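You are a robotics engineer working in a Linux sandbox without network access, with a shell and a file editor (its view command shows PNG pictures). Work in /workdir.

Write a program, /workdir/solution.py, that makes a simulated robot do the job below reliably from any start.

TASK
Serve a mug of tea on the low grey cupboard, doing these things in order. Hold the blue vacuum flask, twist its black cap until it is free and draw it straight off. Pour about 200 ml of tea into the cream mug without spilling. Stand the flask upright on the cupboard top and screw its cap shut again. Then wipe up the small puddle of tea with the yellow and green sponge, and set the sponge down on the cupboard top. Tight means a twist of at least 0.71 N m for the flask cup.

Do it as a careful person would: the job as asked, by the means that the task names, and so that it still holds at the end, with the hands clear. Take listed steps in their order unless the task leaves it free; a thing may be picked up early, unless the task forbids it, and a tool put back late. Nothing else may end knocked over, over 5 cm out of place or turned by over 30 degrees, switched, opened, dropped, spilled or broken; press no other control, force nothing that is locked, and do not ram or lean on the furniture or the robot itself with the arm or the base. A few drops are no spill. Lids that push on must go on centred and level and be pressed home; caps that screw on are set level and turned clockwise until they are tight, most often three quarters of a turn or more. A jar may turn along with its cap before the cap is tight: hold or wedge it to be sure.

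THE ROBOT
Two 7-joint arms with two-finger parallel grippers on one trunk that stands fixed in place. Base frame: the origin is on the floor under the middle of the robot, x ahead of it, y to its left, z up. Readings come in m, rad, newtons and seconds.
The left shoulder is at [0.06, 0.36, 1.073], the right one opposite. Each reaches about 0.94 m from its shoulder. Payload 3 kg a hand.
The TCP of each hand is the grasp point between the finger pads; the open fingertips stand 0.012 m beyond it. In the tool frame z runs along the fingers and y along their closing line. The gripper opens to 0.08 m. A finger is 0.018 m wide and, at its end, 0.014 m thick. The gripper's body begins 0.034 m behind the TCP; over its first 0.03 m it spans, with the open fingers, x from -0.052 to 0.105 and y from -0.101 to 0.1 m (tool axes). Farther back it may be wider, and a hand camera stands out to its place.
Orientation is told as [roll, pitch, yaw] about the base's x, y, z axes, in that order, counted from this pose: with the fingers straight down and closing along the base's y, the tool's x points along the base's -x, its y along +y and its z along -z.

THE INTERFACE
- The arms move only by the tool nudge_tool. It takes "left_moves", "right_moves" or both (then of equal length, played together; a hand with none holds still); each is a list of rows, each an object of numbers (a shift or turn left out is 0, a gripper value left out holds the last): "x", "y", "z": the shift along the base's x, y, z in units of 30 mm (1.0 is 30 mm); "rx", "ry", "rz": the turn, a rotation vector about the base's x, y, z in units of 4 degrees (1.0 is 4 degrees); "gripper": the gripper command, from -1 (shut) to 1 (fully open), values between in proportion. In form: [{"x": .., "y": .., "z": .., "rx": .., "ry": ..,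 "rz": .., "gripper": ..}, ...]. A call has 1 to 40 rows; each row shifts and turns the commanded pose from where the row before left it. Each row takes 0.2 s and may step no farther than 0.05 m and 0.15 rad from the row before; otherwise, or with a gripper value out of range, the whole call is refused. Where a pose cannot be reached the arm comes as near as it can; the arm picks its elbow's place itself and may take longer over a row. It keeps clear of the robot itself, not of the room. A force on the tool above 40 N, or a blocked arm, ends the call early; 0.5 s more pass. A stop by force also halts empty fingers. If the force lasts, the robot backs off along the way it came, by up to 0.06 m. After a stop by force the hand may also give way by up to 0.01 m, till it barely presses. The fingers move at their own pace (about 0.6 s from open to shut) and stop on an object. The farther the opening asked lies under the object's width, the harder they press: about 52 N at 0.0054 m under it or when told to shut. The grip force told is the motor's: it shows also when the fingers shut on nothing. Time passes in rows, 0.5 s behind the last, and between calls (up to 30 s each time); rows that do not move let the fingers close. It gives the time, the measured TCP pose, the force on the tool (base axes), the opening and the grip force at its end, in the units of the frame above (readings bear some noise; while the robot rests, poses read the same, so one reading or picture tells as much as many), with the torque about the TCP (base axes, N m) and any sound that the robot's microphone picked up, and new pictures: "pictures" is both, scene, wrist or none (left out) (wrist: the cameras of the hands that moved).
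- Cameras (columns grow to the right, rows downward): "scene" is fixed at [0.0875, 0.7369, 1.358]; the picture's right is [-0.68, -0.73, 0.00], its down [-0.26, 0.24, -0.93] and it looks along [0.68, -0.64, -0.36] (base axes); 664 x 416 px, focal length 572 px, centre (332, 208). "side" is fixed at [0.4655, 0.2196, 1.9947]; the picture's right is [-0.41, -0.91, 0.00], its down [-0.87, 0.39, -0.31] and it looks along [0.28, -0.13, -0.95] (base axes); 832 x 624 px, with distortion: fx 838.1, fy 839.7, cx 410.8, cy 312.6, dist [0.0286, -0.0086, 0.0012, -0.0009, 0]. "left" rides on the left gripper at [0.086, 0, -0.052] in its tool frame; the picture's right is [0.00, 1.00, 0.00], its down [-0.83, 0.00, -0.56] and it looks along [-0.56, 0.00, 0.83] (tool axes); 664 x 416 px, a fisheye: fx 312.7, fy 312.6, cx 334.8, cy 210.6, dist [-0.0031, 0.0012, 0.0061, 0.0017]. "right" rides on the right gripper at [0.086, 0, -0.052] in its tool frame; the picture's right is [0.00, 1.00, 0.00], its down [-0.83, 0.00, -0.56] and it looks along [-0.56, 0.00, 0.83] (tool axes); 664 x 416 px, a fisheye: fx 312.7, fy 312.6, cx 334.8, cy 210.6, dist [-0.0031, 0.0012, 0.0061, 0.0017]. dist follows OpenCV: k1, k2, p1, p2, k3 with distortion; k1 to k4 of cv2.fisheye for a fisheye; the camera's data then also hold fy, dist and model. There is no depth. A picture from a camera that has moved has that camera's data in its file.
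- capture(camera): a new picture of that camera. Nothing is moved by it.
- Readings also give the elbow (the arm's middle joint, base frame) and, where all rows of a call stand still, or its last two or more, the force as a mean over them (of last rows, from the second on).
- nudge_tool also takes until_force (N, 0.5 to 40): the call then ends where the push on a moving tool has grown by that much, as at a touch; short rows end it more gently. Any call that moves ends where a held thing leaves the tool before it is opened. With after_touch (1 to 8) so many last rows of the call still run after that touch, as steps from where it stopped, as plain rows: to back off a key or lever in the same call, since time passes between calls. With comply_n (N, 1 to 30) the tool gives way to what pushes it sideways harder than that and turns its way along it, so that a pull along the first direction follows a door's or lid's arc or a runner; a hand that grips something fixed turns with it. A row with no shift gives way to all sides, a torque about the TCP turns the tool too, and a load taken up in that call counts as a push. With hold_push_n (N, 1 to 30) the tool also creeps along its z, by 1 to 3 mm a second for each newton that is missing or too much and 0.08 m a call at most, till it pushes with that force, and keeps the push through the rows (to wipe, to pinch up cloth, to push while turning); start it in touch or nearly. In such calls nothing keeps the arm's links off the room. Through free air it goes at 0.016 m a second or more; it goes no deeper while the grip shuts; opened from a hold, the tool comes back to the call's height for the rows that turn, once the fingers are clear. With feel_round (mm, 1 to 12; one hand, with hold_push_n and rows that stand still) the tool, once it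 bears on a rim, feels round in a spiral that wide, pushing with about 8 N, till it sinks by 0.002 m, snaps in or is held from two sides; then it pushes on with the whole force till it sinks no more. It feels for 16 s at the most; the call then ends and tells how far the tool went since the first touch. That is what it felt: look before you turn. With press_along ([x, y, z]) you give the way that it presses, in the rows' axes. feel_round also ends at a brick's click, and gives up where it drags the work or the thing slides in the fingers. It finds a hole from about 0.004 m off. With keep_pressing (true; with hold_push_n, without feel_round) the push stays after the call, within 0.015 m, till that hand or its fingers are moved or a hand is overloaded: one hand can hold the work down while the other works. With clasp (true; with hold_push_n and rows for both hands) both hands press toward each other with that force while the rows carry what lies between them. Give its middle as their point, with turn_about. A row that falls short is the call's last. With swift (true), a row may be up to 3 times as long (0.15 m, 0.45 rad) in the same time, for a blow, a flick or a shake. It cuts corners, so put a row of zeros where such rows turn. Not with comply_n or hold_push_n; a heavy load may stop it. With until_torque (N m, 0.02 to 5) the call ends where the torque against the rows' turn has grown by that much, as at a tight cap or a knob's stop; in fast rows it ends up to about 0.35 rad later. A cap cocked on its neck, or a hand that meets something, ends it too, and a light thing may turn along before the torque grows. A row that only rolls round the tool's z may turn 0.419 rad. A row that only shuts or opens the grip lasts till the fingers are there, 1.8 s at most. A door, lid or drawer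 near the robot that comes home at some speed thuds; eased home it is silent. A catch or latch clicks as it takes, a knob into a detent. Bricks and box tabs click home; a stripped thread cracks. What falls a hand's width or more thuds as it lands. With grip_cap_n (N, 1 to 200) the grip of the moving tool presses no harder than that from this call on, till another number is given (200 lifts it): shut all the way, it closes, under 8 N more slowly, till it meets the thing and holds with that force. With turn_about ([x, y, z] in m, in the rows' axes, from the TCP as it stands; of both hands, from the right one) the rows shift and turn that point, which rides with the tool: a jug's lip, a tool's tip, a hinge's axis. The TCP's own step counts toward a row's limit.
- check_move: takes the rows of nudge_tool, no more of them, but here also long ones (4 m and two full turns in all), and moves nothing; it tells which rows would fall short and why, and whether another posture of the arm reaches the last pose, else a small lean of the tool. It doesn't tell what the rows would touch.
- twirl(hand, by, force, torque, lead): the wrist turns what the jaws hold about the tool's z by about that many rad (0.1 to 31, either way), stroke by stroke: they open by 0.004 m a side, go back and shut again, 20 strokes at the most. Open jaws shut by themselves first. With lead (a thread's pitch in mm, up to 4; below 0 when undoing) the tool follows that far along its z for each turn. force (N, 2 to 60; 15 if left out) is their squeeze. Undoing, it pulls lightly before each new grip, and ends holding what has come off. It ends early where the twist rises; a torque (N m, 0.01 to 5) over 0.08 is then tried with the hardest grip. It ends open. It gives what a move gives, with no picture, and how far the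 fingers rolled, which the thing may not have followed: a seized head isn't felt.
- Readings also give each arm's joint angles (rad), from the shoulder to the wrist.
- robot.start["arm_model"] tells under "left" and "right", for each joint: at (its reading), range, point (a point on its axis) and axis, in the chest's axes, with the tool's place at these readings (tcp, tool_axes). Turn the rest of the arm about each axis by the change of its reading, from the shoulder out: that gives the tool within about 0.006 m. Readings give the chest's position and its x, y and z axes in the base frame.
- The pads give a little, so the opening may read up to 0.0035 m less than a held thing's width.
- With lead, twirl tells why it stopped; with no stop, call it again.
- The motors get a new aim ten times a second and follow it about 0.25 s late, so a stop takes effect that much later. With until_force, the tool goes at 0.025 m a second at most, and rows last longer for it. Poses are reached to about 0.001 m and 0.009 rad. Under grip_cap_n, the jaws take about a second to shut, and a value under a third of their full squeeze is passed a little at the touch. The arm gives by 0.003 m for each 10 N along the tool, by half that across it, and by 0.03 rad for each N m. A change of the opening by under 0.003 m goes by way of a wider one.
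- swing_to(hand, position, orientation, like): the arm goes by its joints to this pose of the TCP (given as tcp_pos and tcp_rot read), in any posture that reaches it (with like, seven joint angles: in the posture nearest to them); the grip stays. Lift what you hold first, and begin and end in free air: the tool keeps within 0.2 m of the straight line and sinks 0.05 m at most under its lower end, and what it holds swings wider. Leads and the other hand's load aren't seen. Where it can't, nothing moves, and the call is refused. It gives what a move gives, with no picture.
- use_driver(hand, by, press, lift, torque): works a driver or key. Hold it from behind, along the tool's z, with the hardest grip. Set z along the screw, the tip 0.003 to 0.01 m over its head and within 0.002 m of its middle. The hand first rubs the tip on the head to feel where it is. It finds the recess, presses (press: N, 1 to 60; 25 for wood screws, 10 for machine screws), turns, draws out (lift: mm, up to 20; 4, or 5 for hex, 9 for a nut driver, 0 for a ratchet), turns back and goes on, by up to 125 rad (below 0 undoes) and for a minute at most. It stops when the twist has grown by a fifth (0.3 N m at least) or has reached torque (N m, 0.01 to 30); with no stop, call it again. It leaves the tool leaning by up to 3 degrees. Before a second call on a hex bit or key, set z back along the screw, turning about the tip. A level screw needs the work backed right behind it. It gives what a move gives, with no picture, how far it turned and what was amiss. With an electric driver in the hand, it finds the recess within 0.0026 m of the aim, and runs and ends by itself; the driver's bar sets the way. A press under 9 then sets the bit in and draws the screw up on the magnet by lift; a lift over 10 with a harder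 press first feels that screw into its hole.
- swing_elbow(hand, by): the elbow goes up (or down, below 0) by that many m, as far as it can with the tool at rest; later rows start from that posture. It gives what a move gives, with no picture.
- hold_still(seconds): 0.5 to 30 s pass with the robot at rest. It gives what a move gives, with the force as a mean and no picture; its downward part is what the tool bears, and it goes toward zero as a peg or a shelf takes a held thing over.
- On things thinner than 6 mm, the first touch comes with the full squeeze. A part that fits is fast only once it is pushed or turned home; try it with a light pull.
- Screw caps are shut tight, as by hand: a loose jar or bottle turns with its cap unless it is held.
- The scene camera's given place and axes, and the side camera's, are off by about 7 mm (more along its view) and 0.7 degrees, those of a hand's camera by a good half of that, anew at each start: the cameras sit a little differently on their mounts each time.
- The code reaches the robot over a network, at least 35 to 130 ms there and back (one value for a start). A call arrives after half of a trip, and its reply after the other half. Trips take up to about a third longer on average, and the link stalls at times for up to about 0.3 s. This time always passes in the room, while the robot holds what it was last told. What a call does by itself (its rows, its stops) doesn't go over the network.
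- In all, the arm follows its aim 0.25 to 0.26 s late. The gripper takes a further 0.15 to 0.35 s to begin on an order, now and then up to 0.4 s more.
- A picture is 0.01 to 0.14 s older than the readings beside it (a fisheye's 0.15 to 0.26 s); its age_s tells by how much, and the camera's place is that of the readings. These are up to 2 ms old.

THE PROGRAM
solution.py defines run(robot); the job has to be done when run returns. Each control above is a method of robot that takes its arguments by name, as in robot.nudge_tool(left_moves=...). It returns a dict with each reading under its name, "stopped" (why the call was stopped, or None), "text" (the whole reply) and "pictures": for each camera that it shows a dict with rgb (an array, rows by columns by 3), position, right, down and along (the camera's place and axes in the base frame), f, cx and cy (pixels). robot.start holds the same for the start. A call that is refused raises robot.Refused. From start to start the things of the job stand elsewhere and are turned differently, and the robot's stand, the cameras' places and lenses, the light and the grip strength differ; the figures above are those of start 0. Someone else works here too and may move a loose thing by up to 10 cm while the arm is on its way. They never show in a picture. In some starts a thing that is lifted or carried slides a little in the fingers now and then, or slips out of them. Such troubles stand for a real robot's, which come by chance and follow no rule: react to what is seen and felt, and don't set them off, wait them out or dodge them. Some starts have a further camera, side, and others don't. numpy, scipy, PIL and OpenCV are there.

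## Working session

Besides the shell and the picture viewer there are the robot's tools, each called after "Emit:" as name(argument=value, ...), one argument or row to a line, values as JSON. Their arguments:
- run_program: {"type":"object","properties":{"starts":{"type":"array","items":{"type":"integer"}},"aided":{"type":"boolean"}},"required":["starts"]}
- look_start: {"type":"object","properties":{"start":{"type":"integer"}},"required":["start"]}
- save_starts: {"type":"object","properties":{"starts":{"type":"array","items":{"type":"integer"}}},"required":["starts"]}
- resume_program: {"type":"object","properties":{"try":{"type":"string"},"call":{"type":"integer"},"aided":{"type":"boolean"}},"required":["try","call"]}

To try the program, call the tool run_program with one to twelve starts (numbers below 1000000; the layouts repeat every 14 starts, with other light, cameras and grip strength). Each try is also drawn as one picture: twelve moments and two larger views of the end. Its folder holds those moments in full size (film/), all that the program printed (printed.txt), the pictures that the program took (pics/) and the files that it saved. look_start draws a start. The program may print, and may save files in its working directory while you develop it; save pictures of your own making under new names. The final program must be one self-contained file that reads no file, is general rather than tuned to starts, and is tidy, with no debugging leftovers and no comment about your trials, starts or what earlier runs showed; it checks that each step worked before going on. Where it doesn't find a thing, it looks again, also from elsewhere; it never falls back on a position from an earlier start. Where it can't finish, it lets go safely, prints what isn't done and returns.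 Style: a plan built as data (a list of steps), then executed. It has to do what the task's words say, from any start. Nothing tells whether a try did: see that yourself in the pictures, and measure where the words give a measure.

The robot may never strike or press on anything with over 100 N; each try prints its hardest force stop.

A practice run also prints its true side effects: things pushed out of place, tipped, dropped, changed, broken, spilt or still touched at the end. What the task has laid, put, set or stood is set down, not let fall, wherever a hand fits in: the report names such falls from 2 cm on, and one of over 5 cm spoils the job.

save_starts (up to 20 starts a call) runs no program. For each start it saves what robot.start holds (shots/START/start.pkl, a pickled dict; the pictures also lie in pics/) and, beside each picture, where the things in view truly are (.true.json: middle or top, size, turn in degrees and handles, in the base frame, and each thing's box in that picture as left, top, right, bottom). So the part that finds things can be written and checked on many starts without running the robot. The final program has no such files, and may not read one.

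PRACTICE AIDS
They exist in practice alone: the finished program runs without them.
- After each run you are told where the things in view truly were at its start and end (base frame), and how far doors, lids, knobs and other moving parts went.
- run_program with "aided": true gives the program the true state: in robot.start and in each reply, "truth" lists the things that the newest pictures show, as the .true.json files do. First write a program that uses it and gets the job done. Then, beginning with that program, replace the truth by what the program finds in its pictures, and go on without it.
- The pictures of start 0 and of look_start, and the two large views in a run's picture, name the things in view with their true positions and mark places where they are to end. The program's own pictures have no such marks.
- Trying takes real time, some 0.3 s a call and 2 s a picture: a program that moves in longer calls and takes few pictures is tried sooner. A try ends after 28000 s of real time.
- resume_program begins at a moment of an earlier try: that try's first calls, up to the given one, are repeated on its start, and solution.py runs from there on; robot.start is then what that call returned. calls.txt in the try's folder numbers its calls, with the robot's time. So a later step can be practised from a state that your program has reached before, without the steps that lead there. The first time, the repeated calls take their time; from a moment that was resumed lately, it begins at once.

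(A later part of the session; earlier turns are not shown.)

```bash
cd /workdir; ls; ls runs; cat runs/008_start11/printed.txt | cut -c1-260 | head -230
```

```text
dev
m_scene.png
m_side.png
pics
runs
shots
solution.py
src
start0
summ.py
z.png
002_start10
003_start10
004_start10
005_start10
006_start10
007_start24
007_start38
008_start11
== survey
1 1s nudge r [ 0.598 -0.2    1.33 ] w80.0 F[-0.3 -0.4  0.6] Tz-0.02
3 3s nudge l [0.597 0.197 1.329] w79.8 F[0.5 0.7 0. ] Tz0.02
== take_flask
5 7s swing l [0.561 0.28  1.32 ] w79.8 F[ 0.2 -0.2 -0.8] Tz-0.01
6 8s swing l [0.5   0.36  1.281] w79.8 F[-1.  -0.4  0. ] Tz0.0
7 11s swing r [ 0.625 -0.156  1.18 ] w80.0 F[0.1 0.  0. ] Tz0.06
8 14s swing r [ 0.692 -0.259  1.065] w80.0 F[-0.4 -0.2  0.1] Tz-0.04
9 15s swing r [ 0.713 -0.18   0.965] w80.0 F[-0.6  0.1 -0.1] Tz-0.07
11 16s nudge r [ 0.714 -0.176  0.964] w80.0 F[ 0.3 -0.4  0.3] Tz0.03
13 17s nudge r [ 0.721 -0.146  0.967] w80.0 F[ 0.  -1.  -0.5] Tz0.01
15 18s nudge r [ 0.727 -0.129  0.965] w80.0 F[ 0.4 -1.4 -0.2] Tz-0.02
17 20s nudge r [ 0.729 -0.119  0.963] w80.0 F[ 0.4  0.7 -0.1] Tz0.0
19 21s nudge r [ 0.729 -0.119  0.963] w73.2 F[ 0.11 -0.11  0.1 ] Tz-0.01 vacuum @[37  0  4] t0
20 22s hold_ r [ 0.729 -0.119  0.963] w73.2 F[ 0.88  0.02 -0.12] Tz0.05 vacuum @[37  0  4] t0
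21 26s nudge r [ 0.65  -0.053  0.977] w73.2 F[ 0.3 -0.2 -7.7] Tz0.0 vacuum @[37 -1  4] t1
22 28s nudge r [ 0.651 -0.053  0.964] w73.2 F[ 0.6 -0.1 -4.6] Tz0.03 vacuum @[37 -1  4] t1 stopped in row 7 (right hand): the force on the tool changed by as much as was asked; the 
23 30s hold_ r [ 0.651 -0.053  0.964] w73.2 F[ 0.43  0.02 -5.23] Tz0.02 vacuum @[36  0  4] t1
24 31s nudge r [ 0.651 -0.053  0.964] w73.2 F[ 0.8  0.  -2.4] Tz0.0 vacuum @[36  0  4] t0
25 32s hold_ r [ 0.651 -0.053  0.964] w73.2 F[ 0.77 -0.28 -0.87] Tz0.01 vacuum @[36  0  4] t0
26 34s nudge r [ 0.651 -0.053  0.964] w79.9 F[ 0.2   0.27 -1.2 ] Tz-0.01
27 35s hold_
28 36s nudge r [ 0.65  -0.061  0.963] w79.9 F[0.5 0.  0.3] Tz0.01
30 37s nudge r [ 0.652 -0.064  0.966] w79.9 F[-0.1 -0.1  0.3] Tz0.02
32 38s nudge r [ 0.652 -0.052  0.965] w79.9 F[-1.5 -0.6  0.3] Tz0.0
34 40s nudge r [ 0.652 -0.051  0.965] w73.0 F[0.1  0.62 0.31] Tz0.02 vacuum @[38  1  2] t0
35 41s hold_ r [ 0.652 -0.051  0.965] w73.0 F[ 0.08  0.64 -0.14] Tz0.02 vacuum @[38  1  2] t0
== open_cap
36 42s swing l [0.626 0.182 1.233] w79.8 F[ 0.3 -0.2  0.7] Tz0.0
37 44s swing l [ 0.652 -0.049  1.121] w79.8 F[-0.2 -0.4 -0.3] Tz-0.03
38 45s nudge l [ 0.653 -0.049  1.083] w79.8 F[-0.3 -0.1  1.1] Tz-0.01
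40 48s nudge l [ 0.651 -0.05   1.042] w79.8 F[ 1.2 -0.5 -0.7] Tz0.01
41 49s nudge l [ 0.652 -0.049  1.043] w72.8 F[ 0.03  0.09 -0.1 ] Tz0.07 flask c@[-2  0 11] t0
42 50s hold_ r [ 0.652 -0.052  0.965] w73.0 F[-0.05  0.34  0.18] Tz-0.11 vacuum @[38  0  2] t0 l [ 0.652 -0.049  1.043] w72.8 F[-0.11  0.1   0.36] Tz0.08 flask c@[-2  0 11] t0
43 55s nudge l [ 0.652 -0.048  1.043] w72.8 F[-3.  -3.7  0.2] Tz-0.06 flask c@[-1  0 10] t0
44 86s twirl l [ 0.652 -0.05   1.052] w72.9 F[ 1.6  0.4 -0.1] Tz0.01 flask c@[-1  0 10] t0 fingers rolled: -7.505 strokes: 3 stopped: it has come off its thread and is still held
45 87s nudge l [ 0.652 -0.05   1.052] w72.5 F[ 0.12  0.34 -0.59] Tz-0.02 flask c@[-1  0 10] t0
46 88s hold_ r [ 0.653 -0.051  0.965] w73.0 F[-0.23 -0.61  0.11] Tz0.01 vacuum @[39  0  2] t0 l [ 0.652 -0.05   1.052] w72.5 F[-0.04  0.01 -0.39] Tz0.02 flask c@[-1  0 10] t0
48 91s nudge l [ 0.653 -0.049  1.121] w72.5 F[ 0.1  0.7 -0.6] Tz-0.01 flask c@[-1  0 10] t0
== pour
50 94s swing l [ 0.67  -0.04   1.236] w72.5 F[ 0.4  1.3 -0.4] Tz-0.01 flask c@[-1  0 10] t18
51 97s swing l [ 0.667 -0.012  1.374] w72.5 F[-0.7 -0.7 -1.2] Tz-0.02 flask c@[ 0  1 11] t35
52 99s swing l [ 0.786 -0.086  1.133] w72.5 F[ 0.3  0.2 -0.5] Tz0.01 flask c@[-1  0 10] t35
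54 101s swing l [0.759 0.003 1.21 ] w72.5 F[ 0.  -0.7 -1.5] Tz-0.01 flask c@[ 0  0 10] t35
56 105s nudge r [ 0.736 -0.229  0.983] w73.0 F[-0.6 -0.4 -6.9] Tz-0.02 vacuum @[38  0  3] t0
57 106s nudge r [ 0.736 -0.23   0.987] w73.0 F[-0.2  0.4 -7.8] Tz-0.02 vacuum @[38  0  2] t0
60 109s nudge r [ 0.742 -0.231  0.976] w73.0 F[-0.4  0.3 -6.4] Tz-0.03 vacuum @[38  0  2] t49
61 140s hold_ r [ 0.742 -0.231  0.976] w73.0 F[-0.02  0.01 -7.12] Tz0.04 vacuum @[38  0  3] t49 l [0.759 0.003 1.21 ] w72.4 F[-0.01 -0.05 -0.43] Tz-0.01 flask c@[-1  0 10] t35
64 141s nudge r [ 0.74  -0.231  0.964] w73.0 F[ 0.1 -0.2 -8.1] Tz0.01 vacuum @[39  0  2] t52
65 144s hold_ r [ 0.74  -0.231  0.964] w73.0 F[-0.02 -0.15 -6.99] Tz0.0 vacuum @[39  0  2] t52 l [0.759 0.003 1.21 ] w72.4 F[ 0.12 -0.04 -0.7 ] Tz-0.01 flask c@[-1  0 10] t35
66 146s nudge r [ 0.739 -0.23   0.952] w73.0 F[-0.7  0.3 -6.6] Tz0.0 vacuum @[38  0  2] t55
67 148s hold_ r [ 0.739 -0.23   0.953] w73.0 F[-0.05 -0.15 -7.17] Tz0.02 vacuum @[39  0  2] t55 l [0.759 0.003 1.21 ] w72.4 F[ 0.14  0.12 -0.5 ] Tz-0.01 flask c@[-1  0 10] t35
68 150s nudge r [ 0.738 -0.23   0.942] w73.0 F[-0.1 -0.1 -7.4] Tz-0.03 vacuum @[38  0  2] t58
69 152s hold_ r [ 0.738 -0.23   0.941] w73.0 F[ 0.09 -0.08 -7.11] Tz0.02 vacuum @[38  0  2] t58 l [0.759 0.003 1.21 ] w72.4 F[-0.2  -0.13 -0.63] Tz0.0 flask c@[-1  0 10] t35
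70 154s nudge r [ 0.736 -0.229  0.934] w73.0 F[-0.5 -0.3 -7.6] Tz-0.04 vacuum @[38  0  2] t61
71 157s hold_ r [ 0.736 -0.229  0.934] w73.0 F[-0.02 -0.15 -6.94] Tz0.0 vacuum @[38  0  3] t61 l [0.759 0.003 1.21 ] w72.4 F[ 0.05 -0.04 -0.49] Tz-0.02 flask c@[-1  0 10] t35
72 158s nudge r [ 0.735 -0.228  0.929] w73.0 F[-0.3 -1.1 -6.2] Tz0.02 vacuum @[38  0  2] t63
73 161s hold_ r [ 0.735 -0.228  0.929] w73.0 F[-0.03  0.07 -7.17] Tz-0.01 vacuum @[38  0  2] t63 l [0.759 0.003 1.21 ] w72.4 F[-0.07  0.05 -0.56] Tz-0.01 flask c@[-1  0 10] t35
74 162s nudge r [ 0.735 -0.229  0.923] w73.0 F[ 0.3 -0.8 -7.3] Tz-0.01 vacuum @[38  0  2] t67
75 165s hold_ r [ 0.735 -0.229  0.923] w73.0 F[ 0.11  0.15 -7.19] Tz0.0 vacuum @[38  0  2] t67 l [0.759 0.003 1.21 ] w72.4 F[-0.09 -0.02 -0.51] Tz0.02 flask c@[-1  0 10] t35
76 166s nudge r [ 0.734 -0.228  0.921] w73.0 F[-1.3 -0.2 -7.8] Tz0.03 vacuum @[38  0  2] t70
77 169s hold_ r [ 0.734 -0.228  0.921] w73.0 F[-0.03  0.01 -7.09] Tz-0.01 vacuum @[38  0  2] t70 l [0.759 0.003 1.21 ] w72.4 F[-0.05 -0.17 -0.37] Tz0.02 flask c@[-1  0 10] t35
78 171s nudge r [ 0.734 -0.228  0.919] w73.0 F[ 1.1 -0.4 -6.8] Tz-0.01 vacuum @[39  1  2] t73
79 173s hold_ r [ 0.734 -0.228  0.919] w73.0 F[ 0.06 -0.09 -7.09] Tz0.0 vacuum @[39  1  2] t73 l [0.759 0.003 1.21 ] w72.4 F[ 0.08 -0.16 -0.43] Tz0.0 flask c@[-1  0 10] t35
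80 175s nudge r [ 0.734 -0.229  0.922] w73.0 F[ 0.4 -0.4 -6.5] Tz0.01 vacuum @[38  0  2] t76
81 177s hold_ r [ 0.734 -0.229  0.922] w73.0 F[ 0.14  0.05 -7.15] Tz-0.03 vacuum @[38  0  2] t76 l [0.759 0.003 1.21 ] w72.4 F[ 0.05  0.18 -0.48] Tz0.02 flask c@[-1  0 10] t35
82 179s nudge r [ 0.735 -0.23   0.924] w73.0 F[-0.9 -0.3 -6.9] Tz0.0 vacuum @[39  0  3] t79
83 181s hold_ r [ 0.735 -0.23   0.924] w73.0 F[ 0.01 -0.08 -7.04] Tz0.02 vacuum @[39  0  2] t79 l [0.759 0.003 1.21 ] w72.4 F[-0.15 -0.03 -0.51] Tz0.03 flask c@[-1  0 10] t35
84 183s nudge r [ 0.735 -0.229  0.928] w73.0 F[ 0.   0.  -6.8] Tz0.01 vacuum @[38  0  3] t82
85 186s hold_ r [ 0.735 -0.229  0.928] w73.0 F[ 0.18  0.07 -7.01] Tz0.01 vacuum @[39  0  2] t82 l [0.759 0.003 1.21 ] w72.4 F[ 0.01  0.05 -0.56] Tz-0.03 flask c@[-1  0 10] t35
86 187s nudge r [ 0.736 -0.229  0.929] w73.0 F[ 0.1 -0.2 -6.4] Tz-0.01 vacuum @[38  0  2] t85
87 190s hold_ r [ 0.736 -0.229  0.929] w73.0 F[ 0.18  0.1  -6.36] Tz-0.02 vacuum @[38  0  2] t85 l [0.759 0.003 1.21 ] w72.4 F[-0.13 -0.05 -0.34] Tz0.0 flask c@[-1  0 10] t35
88 191s nudge r [ 0.737 -0.229  0.933] w73.0 F[ 0.9 -0.1 -5.8] Tz0.0 vacuum @[38  1  2] t87
89 195s hold_ r [ 0.737 -0.229  0.933] w73.0 F[-0.05 -0.15 -5.55] Tz0.02 vacuum @[38  1  2] t87 l [0.759 0.003 1.21 ] w72.4 F[ 0.06 -0.07 -0.5 ] Tz0.0 flask c@[-1  0 10] t35
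90 207s hold_ r [ 0.737 -0.229  0.933] w72.9 F[-0.01  0.01 -5.17] Tz-0.01 vacuum @[38  1  2] t87 l [0.759 0.003 1.21 ] w72.4 F[-0.03  0.07 -0.51] Tz0.02 flask c@[-1  0 10] t35
93 212s nudge r [ 0.736 -0.229  0.987] w72.7 F[-0.9 -0.5 -4.7] Tz0.01 vacuum @[41  1  4] t1
94 233s hold_ r [ 0.736 -0.229  0.987] w72.7 F[-0.06 -0.02 -5.11] Tz-0.02 vacuum @[40  0  3] t1 l [0.759 0.003 1.21 ] w72.4 F[ 0.01  0.   -0.47] Tz-0.03 flask c@[-1  0 10] t35
poured 205 ml
== stand_flask
95 237s nudge r [ 0.649 -0.053  0.978] w72.7 F[ 0.7  0.3 -5. ] Tz-0.02 vacuum @[41  0  4] t0
96 239s nudge r [ 0.649 -0.053  0.967] w72.7 F[ 0.4 -0.2 -5. ] Tz0.01 vacuum @[40  0  4] t0 stopped in row 6 (right hand): the force on the tool changed by as much as was asked; the 
97 240s hold_ r [ 0.649 -0.053  0.967] w72.7 F[ 0.   -0.15 -4.79] Tz0.01 vacuum @[40  0  3] t0 l [0.759 0.003 1.21 ] w72.4 F[ 0.19 -0.01 -0.41] Tz0.01 flask c@[-1  0 10] t35
98 241s nudge r [ 0.649 -0.052  0.967] w72.7 F[ 0.  -0.4 -2.3] Tz0.02 vacuum @[40 -1  3] t0
99 243s hold_ r [ 0.649 -0.052  0.967] w72.7 F[ 0.63 -0.54 -0.96] Tz0.03 vacuum @[40 -1  3] t0 l [0.759 0.003 1.211] w72.4 F[ 0.01  0.17 -0.4 ] Tz-0.01 flask c@[-1  0 10] t35
100 244s nudge r [ 0.649 -0.052  0.967] w80.0 F[-0.39 -0.3  -2.26] Tz0.02 MOVED vacuum flask [ 0.65  -0.049  0.927]->[ 0.646 -0.049  0.927]
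101 246s hold_ l [0.759 0.003 1.211] w72.4 F[-0.12  0.13 -0.39] Tz-0.01 flask c@[-1  0 10] t35
102 246s nudge r [ 0.65  -0.061  0.967] w80.0 F[-0.6  0.1 -0.6] Tz-0.03 MOVED vacuum flask [ 0.646 -0.049  0.927]->[ 0.647 -0.052  0.926]
104 247s nudge r [ 0.647 -0.067  0.966] w80.0 F[ 0.4 -0.8 -0.2] Tz0.02
106 248s nudge r [ 0.647 -0.055  0.964] w80.0 F[0.9 0.8 0.2] Tz0.0
108 250s nudge r [ 0.647 -0.055  0.964] w72.9 F[-0.15 -0.23  0.02] Tz-0.02 vacuum @[38  0  3] t0
109 251s hold_ r [ 0.647 -0.055  0.964] w72.9 F[-0.13 -0.1   0.08] Tz-0.02 vacuum @[38  0  3] t0 l [0.759 0.003 1.211] w72.4 F[ 0.1  -0.15 -0.71] Tz0.0 flask c@[-1  0 10] t35
== shut_cap
110 253s swing l [ 0.647 -0.052  1.12 ] w72.4 F[-0.2 -0.1 -0.1] Tz-0.01 flask c@[ 0  1 10] t0
111 254s nudge l [ 0.647 -0.052  1.12 ] w72.4 F[-0.1  0.  -0.6] Tz0.0 flask c@[-1  0 10] t0
113 259s nudge l [ 0.647 -0.052  1.046] w72.4 F[0.2 0.6 0.6] Tz0.02 flask c@[ 0  0 10] t0 stopped in row 21 (left hand): the force on the tool changed by as much as was asked; the 
114 286s twirl l [ 0.647 -0.052  1.042] w80.1 F[-0.18 -0.05  0.06] Tz-0.02 fingers rolled: 5.777 strokes: 4 stopped: the twist at the wrist rose to the torque asked for
115 288s nudge l [ 0.647 -0.052  1.042] w72.7 F[ 0.09  0.02 -0.02] Tz-0.03 flask c@[ 0  0 10] t0
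116 289s hold_ r [ 0.647 -0.056  0.964] w72.9 F[ 0.36 -0.65  0.04] Tz0.09 vacuum @[38  0  3] t0 l [ 0.647 -0.052  1.042] w72.7 F[0.23 0.09 0.16] Tz-0.03 flask c@[ 0  0 10] t0
117 290s nudge l [ 0.648 -0.053  1.042] w72.7 F[-1.3  2.6  0.6] Tz0.38 flask c@[ 0  0 10] t0
118 291s nudge l [ 0.647 -0.053  1.042] w72.7 F[-0.4  1.9 -0.2] Tz0.41 flask c@[ 0  0 10] t0
119 292s nudge l [ 0.647 -0.052  1.042] w72.7 F[-1.1  0.2 -0.1] Tz0.8 flask c@[ 0  0 10] t0
120 293s nudge l [ 0.647 -0.052  1.042] w72.7 F[0.6 0.7 1. ] Tz0.96 flask c@[ 1  0 10] t0
121 294s nudge l [ 0.647 -0.053  1.042] w79.8 F[-0.45  0.14  0.11] Tz0.0
122 295s hold_ r [ 0.647 -0.055  0.965] w72.9 F[-1.12  0.91  0.14] Tz-0.01 vacuum @[38 -1  3] t0
123 296s nudge l [ 0.648 -0.052  1.092] w79.8 F[0.6 0.5 0. ] Tz0.0
== release_flask
124 298s swing l [0.623 0.17  1.21 ] w79.8 F[ 0.4  0.4 -0.4] Tz-0.04
125 300s swing l [0.5   0.36  1.281] w79.8 F[ 0.  -0.4 -0.1] Tz-0.01
126 302s nudge r [ 0.647 -0.056  0.964] w80.0 F[-0.2   0.21 -0.22] Tz0.0
127 302s hold_
128 305s nudge r [ 0.647 -0.12   0.963] w80.0 F[-0.9 -0.2  0.8] Tz-0.01
130 306s swing r [ 0.648 -0.201  1.063] w80.0 F[ 1.  -0.2  0.4] Tz0.0
131 309s swing r [ 0.558 -0.239  1.151] w80.0 F[-0.1  0.1 -0.5] Tz-0.02
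132 311s swing r [ 0.5   -0.36   1.282] w80.0 F[ 1.2  0.6 -0.2] Tz-0.01
== take_sponge
133 313s swing l [0.641 0.269 1.163] w79.8 F[ 0.4 -0.1  0. ] Tz-0.02
134 315s swing l [0.717 0.143 1.   ] w79.8 F[-0.1  0.2  0.3] Tz0.0
136 319s swing l [0.664 0.307 0.906] w79.8 F[ 0.3  0.  -0.3] Tz0.0
138 323s nudge l [0.664 0.309 0.821] w79.8 F[-0.1 -0.7  0.6] Tz0.0
139 328s nudge l [0.664 0.309 0.821] w40.5 F[-0.01 -0.04  0.29] Tz-0.02 sponge@[-1  0  5] tNone
140 329s hold_ l [0.664 0.309 0.821] w40.5 F[-0.06 -0.04  0.92] Tz-0.01 sponge@[-1  0  4] tNone
== wipe
141 333s nudge l [0.673 0.125 0.84 ] w36.6 F[ 0.2  0.6 -0.7] Tz-0.02 sponge@[-1  0  6] tNone
143 335s nudge l [0.673 0.123 0.821] w36.6 F[-0.7 -0.8  0.3] Tz0.0 sponge@[0 0 4] tNone stopped in row 6 (left hand): the force on the tool changed by as much as was asked; the c
144 343s nudge l [0.756 0.153 0.817] w36.6 F[1.5 1.  4.5] Tz0.02 sponge@[-1  0  1] tNone
145 345s nudge l [0.687 0.107 0.817] w36.6 F[2.4 0.4 4.7] Tz0.01 sponge@[-1  1  1] tNone
146 346s nudge l [0.684 0.107 0.831] w36.6 F[-0.4  0.3 -1.5] Tz-0.01 sponge@[-1  0  4] tNone
== lay_sponge_down
147 349s nudge l [0.663 0.308 0.841] w36.6 F[-0.3 -0.4 -0.6] Tz-0.01 sponge@[-1  0  6] tNone
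148 351s nudge l [0.665 0.311 0.82 ] w36.6 F[-0.6  0.4  0.8] Tz0.0 sponge@[-1  0  3] tNone stopped in row 8 (left hand): the force on the tool changed by as much as was asked; the c
149 353s nudge l [0.665 0.31  0.82 ] w80.1 F[-0.09  0.02  0.01] Tz0.03
150 354s hold_
151 356s nudge l [0.664 0.308 0.906] w80.1 F[ 0.5 -0.6  0.4] Tz-0.02
153 358s swing l [0.718 0.144 1.   ] w80.1 F[ 0.  -0.2  0.3] Tz0.02
155 359s swing r [ 0.5   -0.36   1.282] w80.0 F[0.  0.2 0.4] Tz0.01
156 361s swing l [0.641 0.266 1.163] w80.1 F[ 0.2  0.  -0.2] Tz0.01
157 362s swing l [0.499 0.36  1.281] w80.1 F[-0.6 -1.3 -0.3] Tz0.0
END real 878s
```

```bash
cd /workdir; cat src/a_geom.py
```

```text
"""Serve a mug of tea: open the flask, pour, shut the flask again, wipe up the puddle.

One hand holds the flask from the side and pours; the other works the cap from above and
watches the pour. Things are found in the hand cameras, moves are planned on a model of the
arms, and the tea is weighed at the wrist. The job itself is the list PLAN at the end.
"""
import itertools
import warnings
from dataclasses import dataclass, field, replace

import cv2
import numpy as np
from scipy import ndimage, optimize
from scipy.spatial.transform import Rotation

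# Sizes of the things, in m; heights count from the surface they stand on.
FLASK_R, NECK_R = 0.0375, 0.028
FOOT_TOP, SHOULDER, MOUTH, CAP_RIM, CAP_TOP = 0.012, 0.195, 0.253, 0.199, 0.265
MUG_R, MUG_H, HANDLE_REACH = 0.039, 0.095, 0.077
SPONGE_SIZE = np.array([0.09, 0.06, 0.032])
TOP_SIZE = np.array([0.40, 0.80])

# Where the hands take hold.
FLASK_GRIP, CAP_GRIP, SPONGE_GRIP = 0.165, 0.243, 0.021
PALM_GAP = 0.003    # the flask's axis lies this far beyond the TCP when it touches the palm
CAP_LIFT = 0.078    # draws the cap clear of the neck
BACK_OFF = 0.065    # an open hand is clear of a thing this far behind its grasp

UP = np.array([0.0, 0.0, 1.0])
FINGERS_DOWN = np.diag([-1.0, 1.0, -1.0])
HANDS = ("right", "left")
OTHER = {"right": "left", "left": "right"}


# ---------------------------------------------------------------- geometry

def norm(v):
    return np.linalg.norm(v, axis=-1)


def unit(v):
    v = np.asarray(v, float)
    return v / np.maximum(norm(v), 1e-12)[..., None]


def wrap(angle, period=2 * np.pi):
    return (angle + period / 2) % period - period / 2


def heading(azimuth):
    """The level unit vector(s) of this azimuth."""
    return np.stack([np.cos(azimuth), np.sin(azimuth), np.zeros(np.shape(azimuth))], -1)


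def azimuth_of(v):
    return np.arctan2(v[..., 1], v[..., 0])


def turn(rotvec):
    rotvec = np.asarray(rotvec, float)
    return Rotation.from_rotvec(rotvec.reshape(-1, 3)).as_matrix().reshape(rotvec.shape + (3,))


def turn_between(start, end):
    """The rotation vector(s) that take the axes start to the axes end."""
    step = end @ np.swapaxes(start, -1, -2)
    return Rotation.from_matrix(step.reshape(-1, 3, 3)).as_rotvec().reshape(step.shape[:-1])


def apply(axes, v):
    return (axes @ np.asarray(v, float)[..., None])[..., 0]


def side_axes(azimuth, roll=0.0):
    """A level hand that points along azimuth with its camera underneath, then rolled."""
    z = heading(azimuth)
    x = np.broadcast_to(-UP, z.shape)
    return turn(z * np.asarray(roll)[..., None]) @ np.stack([x, np.cross(z, x), z], -1)


def top_axes(azimuth, lean=0.0):
    """A hand from above whose camera looks along azimuth and whose fingers lean that way."""
    yaw = turn(np.multiply.outer(azimuth, UP))
    return yaw @ turn(np.multiply.outer(lean, [0.0, -1.0, 0.0])) @ FINGERS_DOWN


def grid(*values):
    """Every combination of the values, as one flat array for each."""
    return [g.ravel() for g in np.meshgrid(*values, indexing="ij")]


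def ring(radius, count):
    return radius * heading(np.arange(count) * 2 * np.pi / count)


# ---------------------------------------------------------------- the robot's body
# Bodies are sets of balls, each a row of x, y, z and radius.

def hand_balls(opening):
    balls = [(0, y, -0.054, 0.021) for y in np.linspace(-0.081, 0.081, 7)]
    balls += [(0, y, -0.083, 0.029) for y in np.linspace(-0.075, 0.075, 5)]
    balls += [(0.089, 0, -0.057, 0.023), (0.055, 0, -0.08, 0.014), (-0.036, 0, -0.063, 0.025)]
    balls += [(0, 0, -0.13, 0.046), (0, 0, -0.17, 0.048), (0, 0, -0.207, 0.05), (0, 0, -0.24, 0.05)]
    for side in (-1, 1):
        finger = side * opening / 2
        balls += [(0, finger + side * 0.007, 0.003, 0.01), (0, finger + side * 0.013, -0.013, 0.012),
                  (0, finger + side * 0.016, -0.028, 0.012), (0, side * 0.06, -0.125, 0.03),
                  (0.01, side * 0.093, -0.043, 0.009), (-0.01, side * 0.093, -0.043, 0.009)]
    return np.array(balls)


def placed(balls, pos, axes):
    """Balls given in a frame, at one or many poses of that frame."""
    centres = balls[:, :3] @ np.swapaxes(axes, -1, -2) + np.asarray(pos)[..., None, :]
    radii = np.broadcast_to(balls[:, 3:], centres.shape[:-1] + (1,))
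    return np.concatenate([centres, radii], -1)


def gap_between(balls, others):
    """For each set of balls, its distance to the one set others (at most 0.1 m)."""
    flat, others = balls.reshape(-1, 4), others.reshape(-1, 4)
    beyond = np.maximum(flat[:, :3].min(0) - others[:, :3], others[:, :3] - flat[:, :3].max(0))
    gap = np.full(len(flat), 0.1)
    for other in others[beyond.max(1) < 0.22]:
        offset = flat[:, :3] - other[:3]
        gap = np.minimum(gap, np.sqrt(np.einsum("ij,ij->i", offset, offset)) - flat[:, 3] - other[3])
    return gap.reshape(balls.shape[:-1]).min(-1)


OPEN_HAND = hand_balls(0.08)
CAP_HAND = np.vstack([hand_balls(0.074), [(0, 0, 0.015, 0.048)]])
SPONGE_HAND = np.vstack([hand_balls(0.05), [(x, 0, -0.008, 0.02) for x in (-0.035, 0.035)]])


@dataclass
class Hold:
    """How the flask sits in the hand: its foot and its axis, in tool axes."""
    foot: np.ndarray = field(default_factory=lambda: np.array([FLASK_GRIP, 0.0, PALM_GAP]))
    axis: np.ndarray = field(default_factory=lambda: np.array([-1.0, 0.0, 0.0]))

    def tool_axes(self, azimuth, tilt=0.0):
        """The tool's axes that give the flask this tilt, sideways to the hand's azimuth."""
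        return side_axes(azimuth, tilt) @ turn(np.cross(self.axis, [-1.0, 0.0, 0.0]))

    def standing(self, foot, azimuth):
        axes = self.tool_axes(azimuth)
        return foot - apply(axes, self.foot), axes

    def lip(self, side):
        """The point of the mouth that the tea runs over when the hand rolls to this side."""
        outward = unit(np.cross([0.0, 0.0, side], self.axis))
        return self.foot + MOUTH * self.axis + NECK_R * outward

    def balls(self):
        """The hand with the flask, less the flask's foot, which may rest on the cupboard."""
        flask = [(0, 0, z, FLASK_R) for z in np.linspace(0.052, 0.16, 5)]
        flask += [(0, 0, 0.2, NECK_R), (0, 0, 0.225, NECK_R)]
        for z, radius in ((0.024, FLASK_R), (SHOULDER - 0.008, FLASK_R), (MOUTH - 0.008, NECK_R)):
            flask += [(x, y, z, 0.009) for x, y, _ in ring(radius - 0.008, 8)]
        across = unit(np.cross([0.0, 0.0, 1.0], self.axis))
        frame = np.stack([across, np.cross(self.axis, across), self.axis], 1)
        return np.vstack([hand_balls(0.074), placed(np.array(flask), self.foot, frame)])


class Arm:
    """Kinematics of one arm, for whole batches of postures at once."""

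    SEEDS = np.array([(j1, 0.6, 0.2 - j1, 1.7, j5, 1.1, j7) for j1 in (-0.4, 0.2, 0.9)
                      for j5 in (-2.0, 0.0, 2.0) for j7 in (-2.3, 0.7)])
    HOME = np.array([0.0, -0.35, 0.0, 1.9, 0.0, 1.59, 0.0])
    LINK_RADII = np.array([0.056, 0.058, 0.045, 0.05, 0.06, 0.06, 0.065, 0.065, 0.065, 0.065, 0.07])

    def __init__(self, model, chest):
        self.rest = np.array(model["at"])
        self.low, self.high = np.array(model["range"]).T
        self.points = np.array(model["point"]) + chest
        self.directions = unit(model["axis"])
        self.tcp = np.array(model["tcp"]) + chest
        self.tool = Rotation.from_matrix(np.array(model["tool_axes"]).T).as_matrix()
        self.shoulder = self.points[0]
        self.skews = [np.cross(np.eye(3), d) for d in self.directions]

    def frames(self, q):
        """The TCP, the tool's axes, and a point and a direction for each joint."""
        change = np.asarray(q) - self.rest
        rot, shift, points, directions = np.eye(3), np.zeros(change.shape[:-1] + (3,)), [], []
        for i, skew in enumerate(self.skews):
            angle = change[..., i, None, None]
            points.append(rot @ self.points[i] + shift)
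            rot = rot @ (np.eye(3) + np.sin(angle) * skew + (1 - np.cos(angle)) * (skew @ skew))
            directions.append(rot @ self.directions[i])
            shift = points[-1] - rot @ self.points[i]
        return rot @ self.tcp + shift, rot @ self.tool, np.stack(points, -2), np.stack(directions, -2)

    def solve(self, q, pos, axes, steps):
        """The postures near q that reach these poses, and whether they do."""
        low, high = self.low + 0.08, self.high - 0.08
        low[3] = 0.58
        for step in range(steps + 1):
            now, now_axes, points, directions = self.frames(q)
            spin = np.cross(now_axes, axes, axisa=-2, axisb=-2).sum(-2)
            cosine = ((now_axes * axes).sum((-1, -2)) - 1) / 2
            angle = np.arctan2(norm(spin) / 2, cosine)
            error = np.concatenate([pos - now, 0.3 * angle[..., None] * unit(spin)], -1)
            if step == steps:
                return q, norm(error) < 0.0015
            jac = np.concatenate([np.cross(directions, now[..., None, :] - points), 0.3 * directions], -1)
            gram = np.swapaxes(jac, -1, -2) @ jac + 1e-4 * np.eye(6)
            change = (jac @ np.linalg.solve(gram, error[..., None]))[..., 0]
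            change *= np.minimum(1, 0.4 / (np.abs(change).max(-1, keepdims=True) + 1e-9))
            q = np.clip(q + change, low, high)

    def postures(self, pos, axes):
        """Elbow-up postures for a batch of poses: for each, its pose's index and its joints."""
        index, seed = grid(np.arange(len(pos)), np.arange(len(self.SEEDS)))
        q, reached = self.solve(self.SEEDS[seed], pos[index], axes[index], 30)
        good = reached & (self.frames(q)[2][:, 3, 2] > self.shoulder[2] - 0.03) & (np.abs(q[:, 0]) < 1.5)
        index, q = index[good], q[good]
        _, first = np.unique(np.c_[index, np.round(q / 0.5)], axis=0, return_index=True)
        return index[first], q[first]

    def trace(self, q, pos, axes):
        """Follow paths (step, path, ...) from the postures q: the joints, and which paths work."""
        q, joints, good = np.broadcast_to(q, pos.shape[1:-1] + (7,)), [], True
        for step_pos, step_axes in zip(pos, axes):
            new, reached = self.solve(q, step_pos, step_axes, 3)
            good = good & reached & (np.abs(new - q).max(-1) < 0.6)
            joints.append(new)
            q = new
        return np.array(joints), good

    def strain(self, q):
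        """A cost that grows near the joints' limits and near full stretch."""
        margin = np.minimum(q - self.low, self.high - q)
        margin[..., 3] = np.minimum(q[..., 3] - 0.45, margin[..., 3])
        return np.exp(-margin / 0.25).sum(-1) + 0.05 * q[..., 2] ** 2

    def balls(self, q, hand):
        pos, axes, points, directions = self.frames(q)
        shoulder, upper, elbow, wrist = (points[..., i, :] for i in (0, 2, 3, 4))
        back = directions[..., 4, :]
        back = back * np.sign((back * (elbow - wrist)).sum(-1, keepdims=True))
        bulge, hinge = directions[..., 5, :], directions[..., 3, :]
        links = np.stack([wrist, wrist + 0.072 * bulge, wrist + 0.085 * bulge + 0.08 * back,
                          wrist + 0.05 * bulge + 0.16 * back, wrist + 0.23 * back, wrist + 0.31 * back,
                          elbow + 0.055 * hinge, elbow - 0.055 * hinge, 0.7 * upper + 0.3 * shoulder,
                          0.4 * upper + 0.6 * shoulder, shoulder], -2)
        radii = np.broadcast_to(self.LINK_RADII[:, None], links.shape[:-1] + (1,))
        return np.concatenate([placed(hand, pos, axes), np.concatenate([links, radii], -1)], -2)


# ---------------------------------------------------------------- the room

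@dataclass
class Scene:
    """Where things are. Points lie on the cupboard top; a thing that is in a hand is None."""
    top: np.ndarray = None
    top_yaw: float = 0.0
    flask: np.ndarray = None
    mug: np.ndarray = None
    handle: float = 0.0
    sponge: np.ndarray = None
    sponge_yaw: float = 0.0
    puddle: np.ndarray = None

    def on_top(self, points):
        """The points in the cupboard top's own axes, x toward the wall."""
        return (points - self.top) @ turn(self.top_yaw * UP)

    def inside(self, points):
        """How far the points lie inside the edges of the top."""
        return (TOP_SIZE / 2 - np.abs(self.on_top(points)[..., :2])).min(-1)

    def posts(self):
        """The things as upright cylinders: foot, radius, height."""
        posts = [(self.mug, MUG_R, MUG_H)]
        posts += [(self.mug + r * heading(self.handle), 0.01, MUG_H - 0.008) for r in (0.052, HANDLE_REACH - 0.009)]
        if self.flask is not None:
            posts.append((self.flask, FLASK_R, CAP_TOP))
        if self.sponge is not None:
            posts.append((self.sponge, 0.054, 0.045))
        return posts

    def clearance(self, balls, top=True):
        """For each set of balls, its distance to the things, the wall and (if asked) the cupboard."""
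        def solid(sideways, above):
            outside = np.hypot(np.maximum(sideways, 0), np.maximum(above, 0))
            return outside + np.minimum(np.maximum(sideways, above), 0)

        local = self.on_top(balls[..., :3])
        distance = TOP_SIZE[0] / 2 - local[..., 0]
        if top:
            edge = np.maximum(-local[..., 0] - TOP_SIZE[0] / 2 - 0.025, np.abs(local[..., 1]) - TOP_SIZE[1] / 2)
            distance = np.minimum(distance, solid(edge, local[..., 2]))
        for foot, radius, height in self.posts():
            sideways = np.hypot(balls[..., 0] - foot[0], balls[..., 1] - foot[1]) - radius
            distance = np.minimum(distance, solid(sideways, local[..., 2] - height))
        return (distance - balls[..., 3]).min(-1)
```

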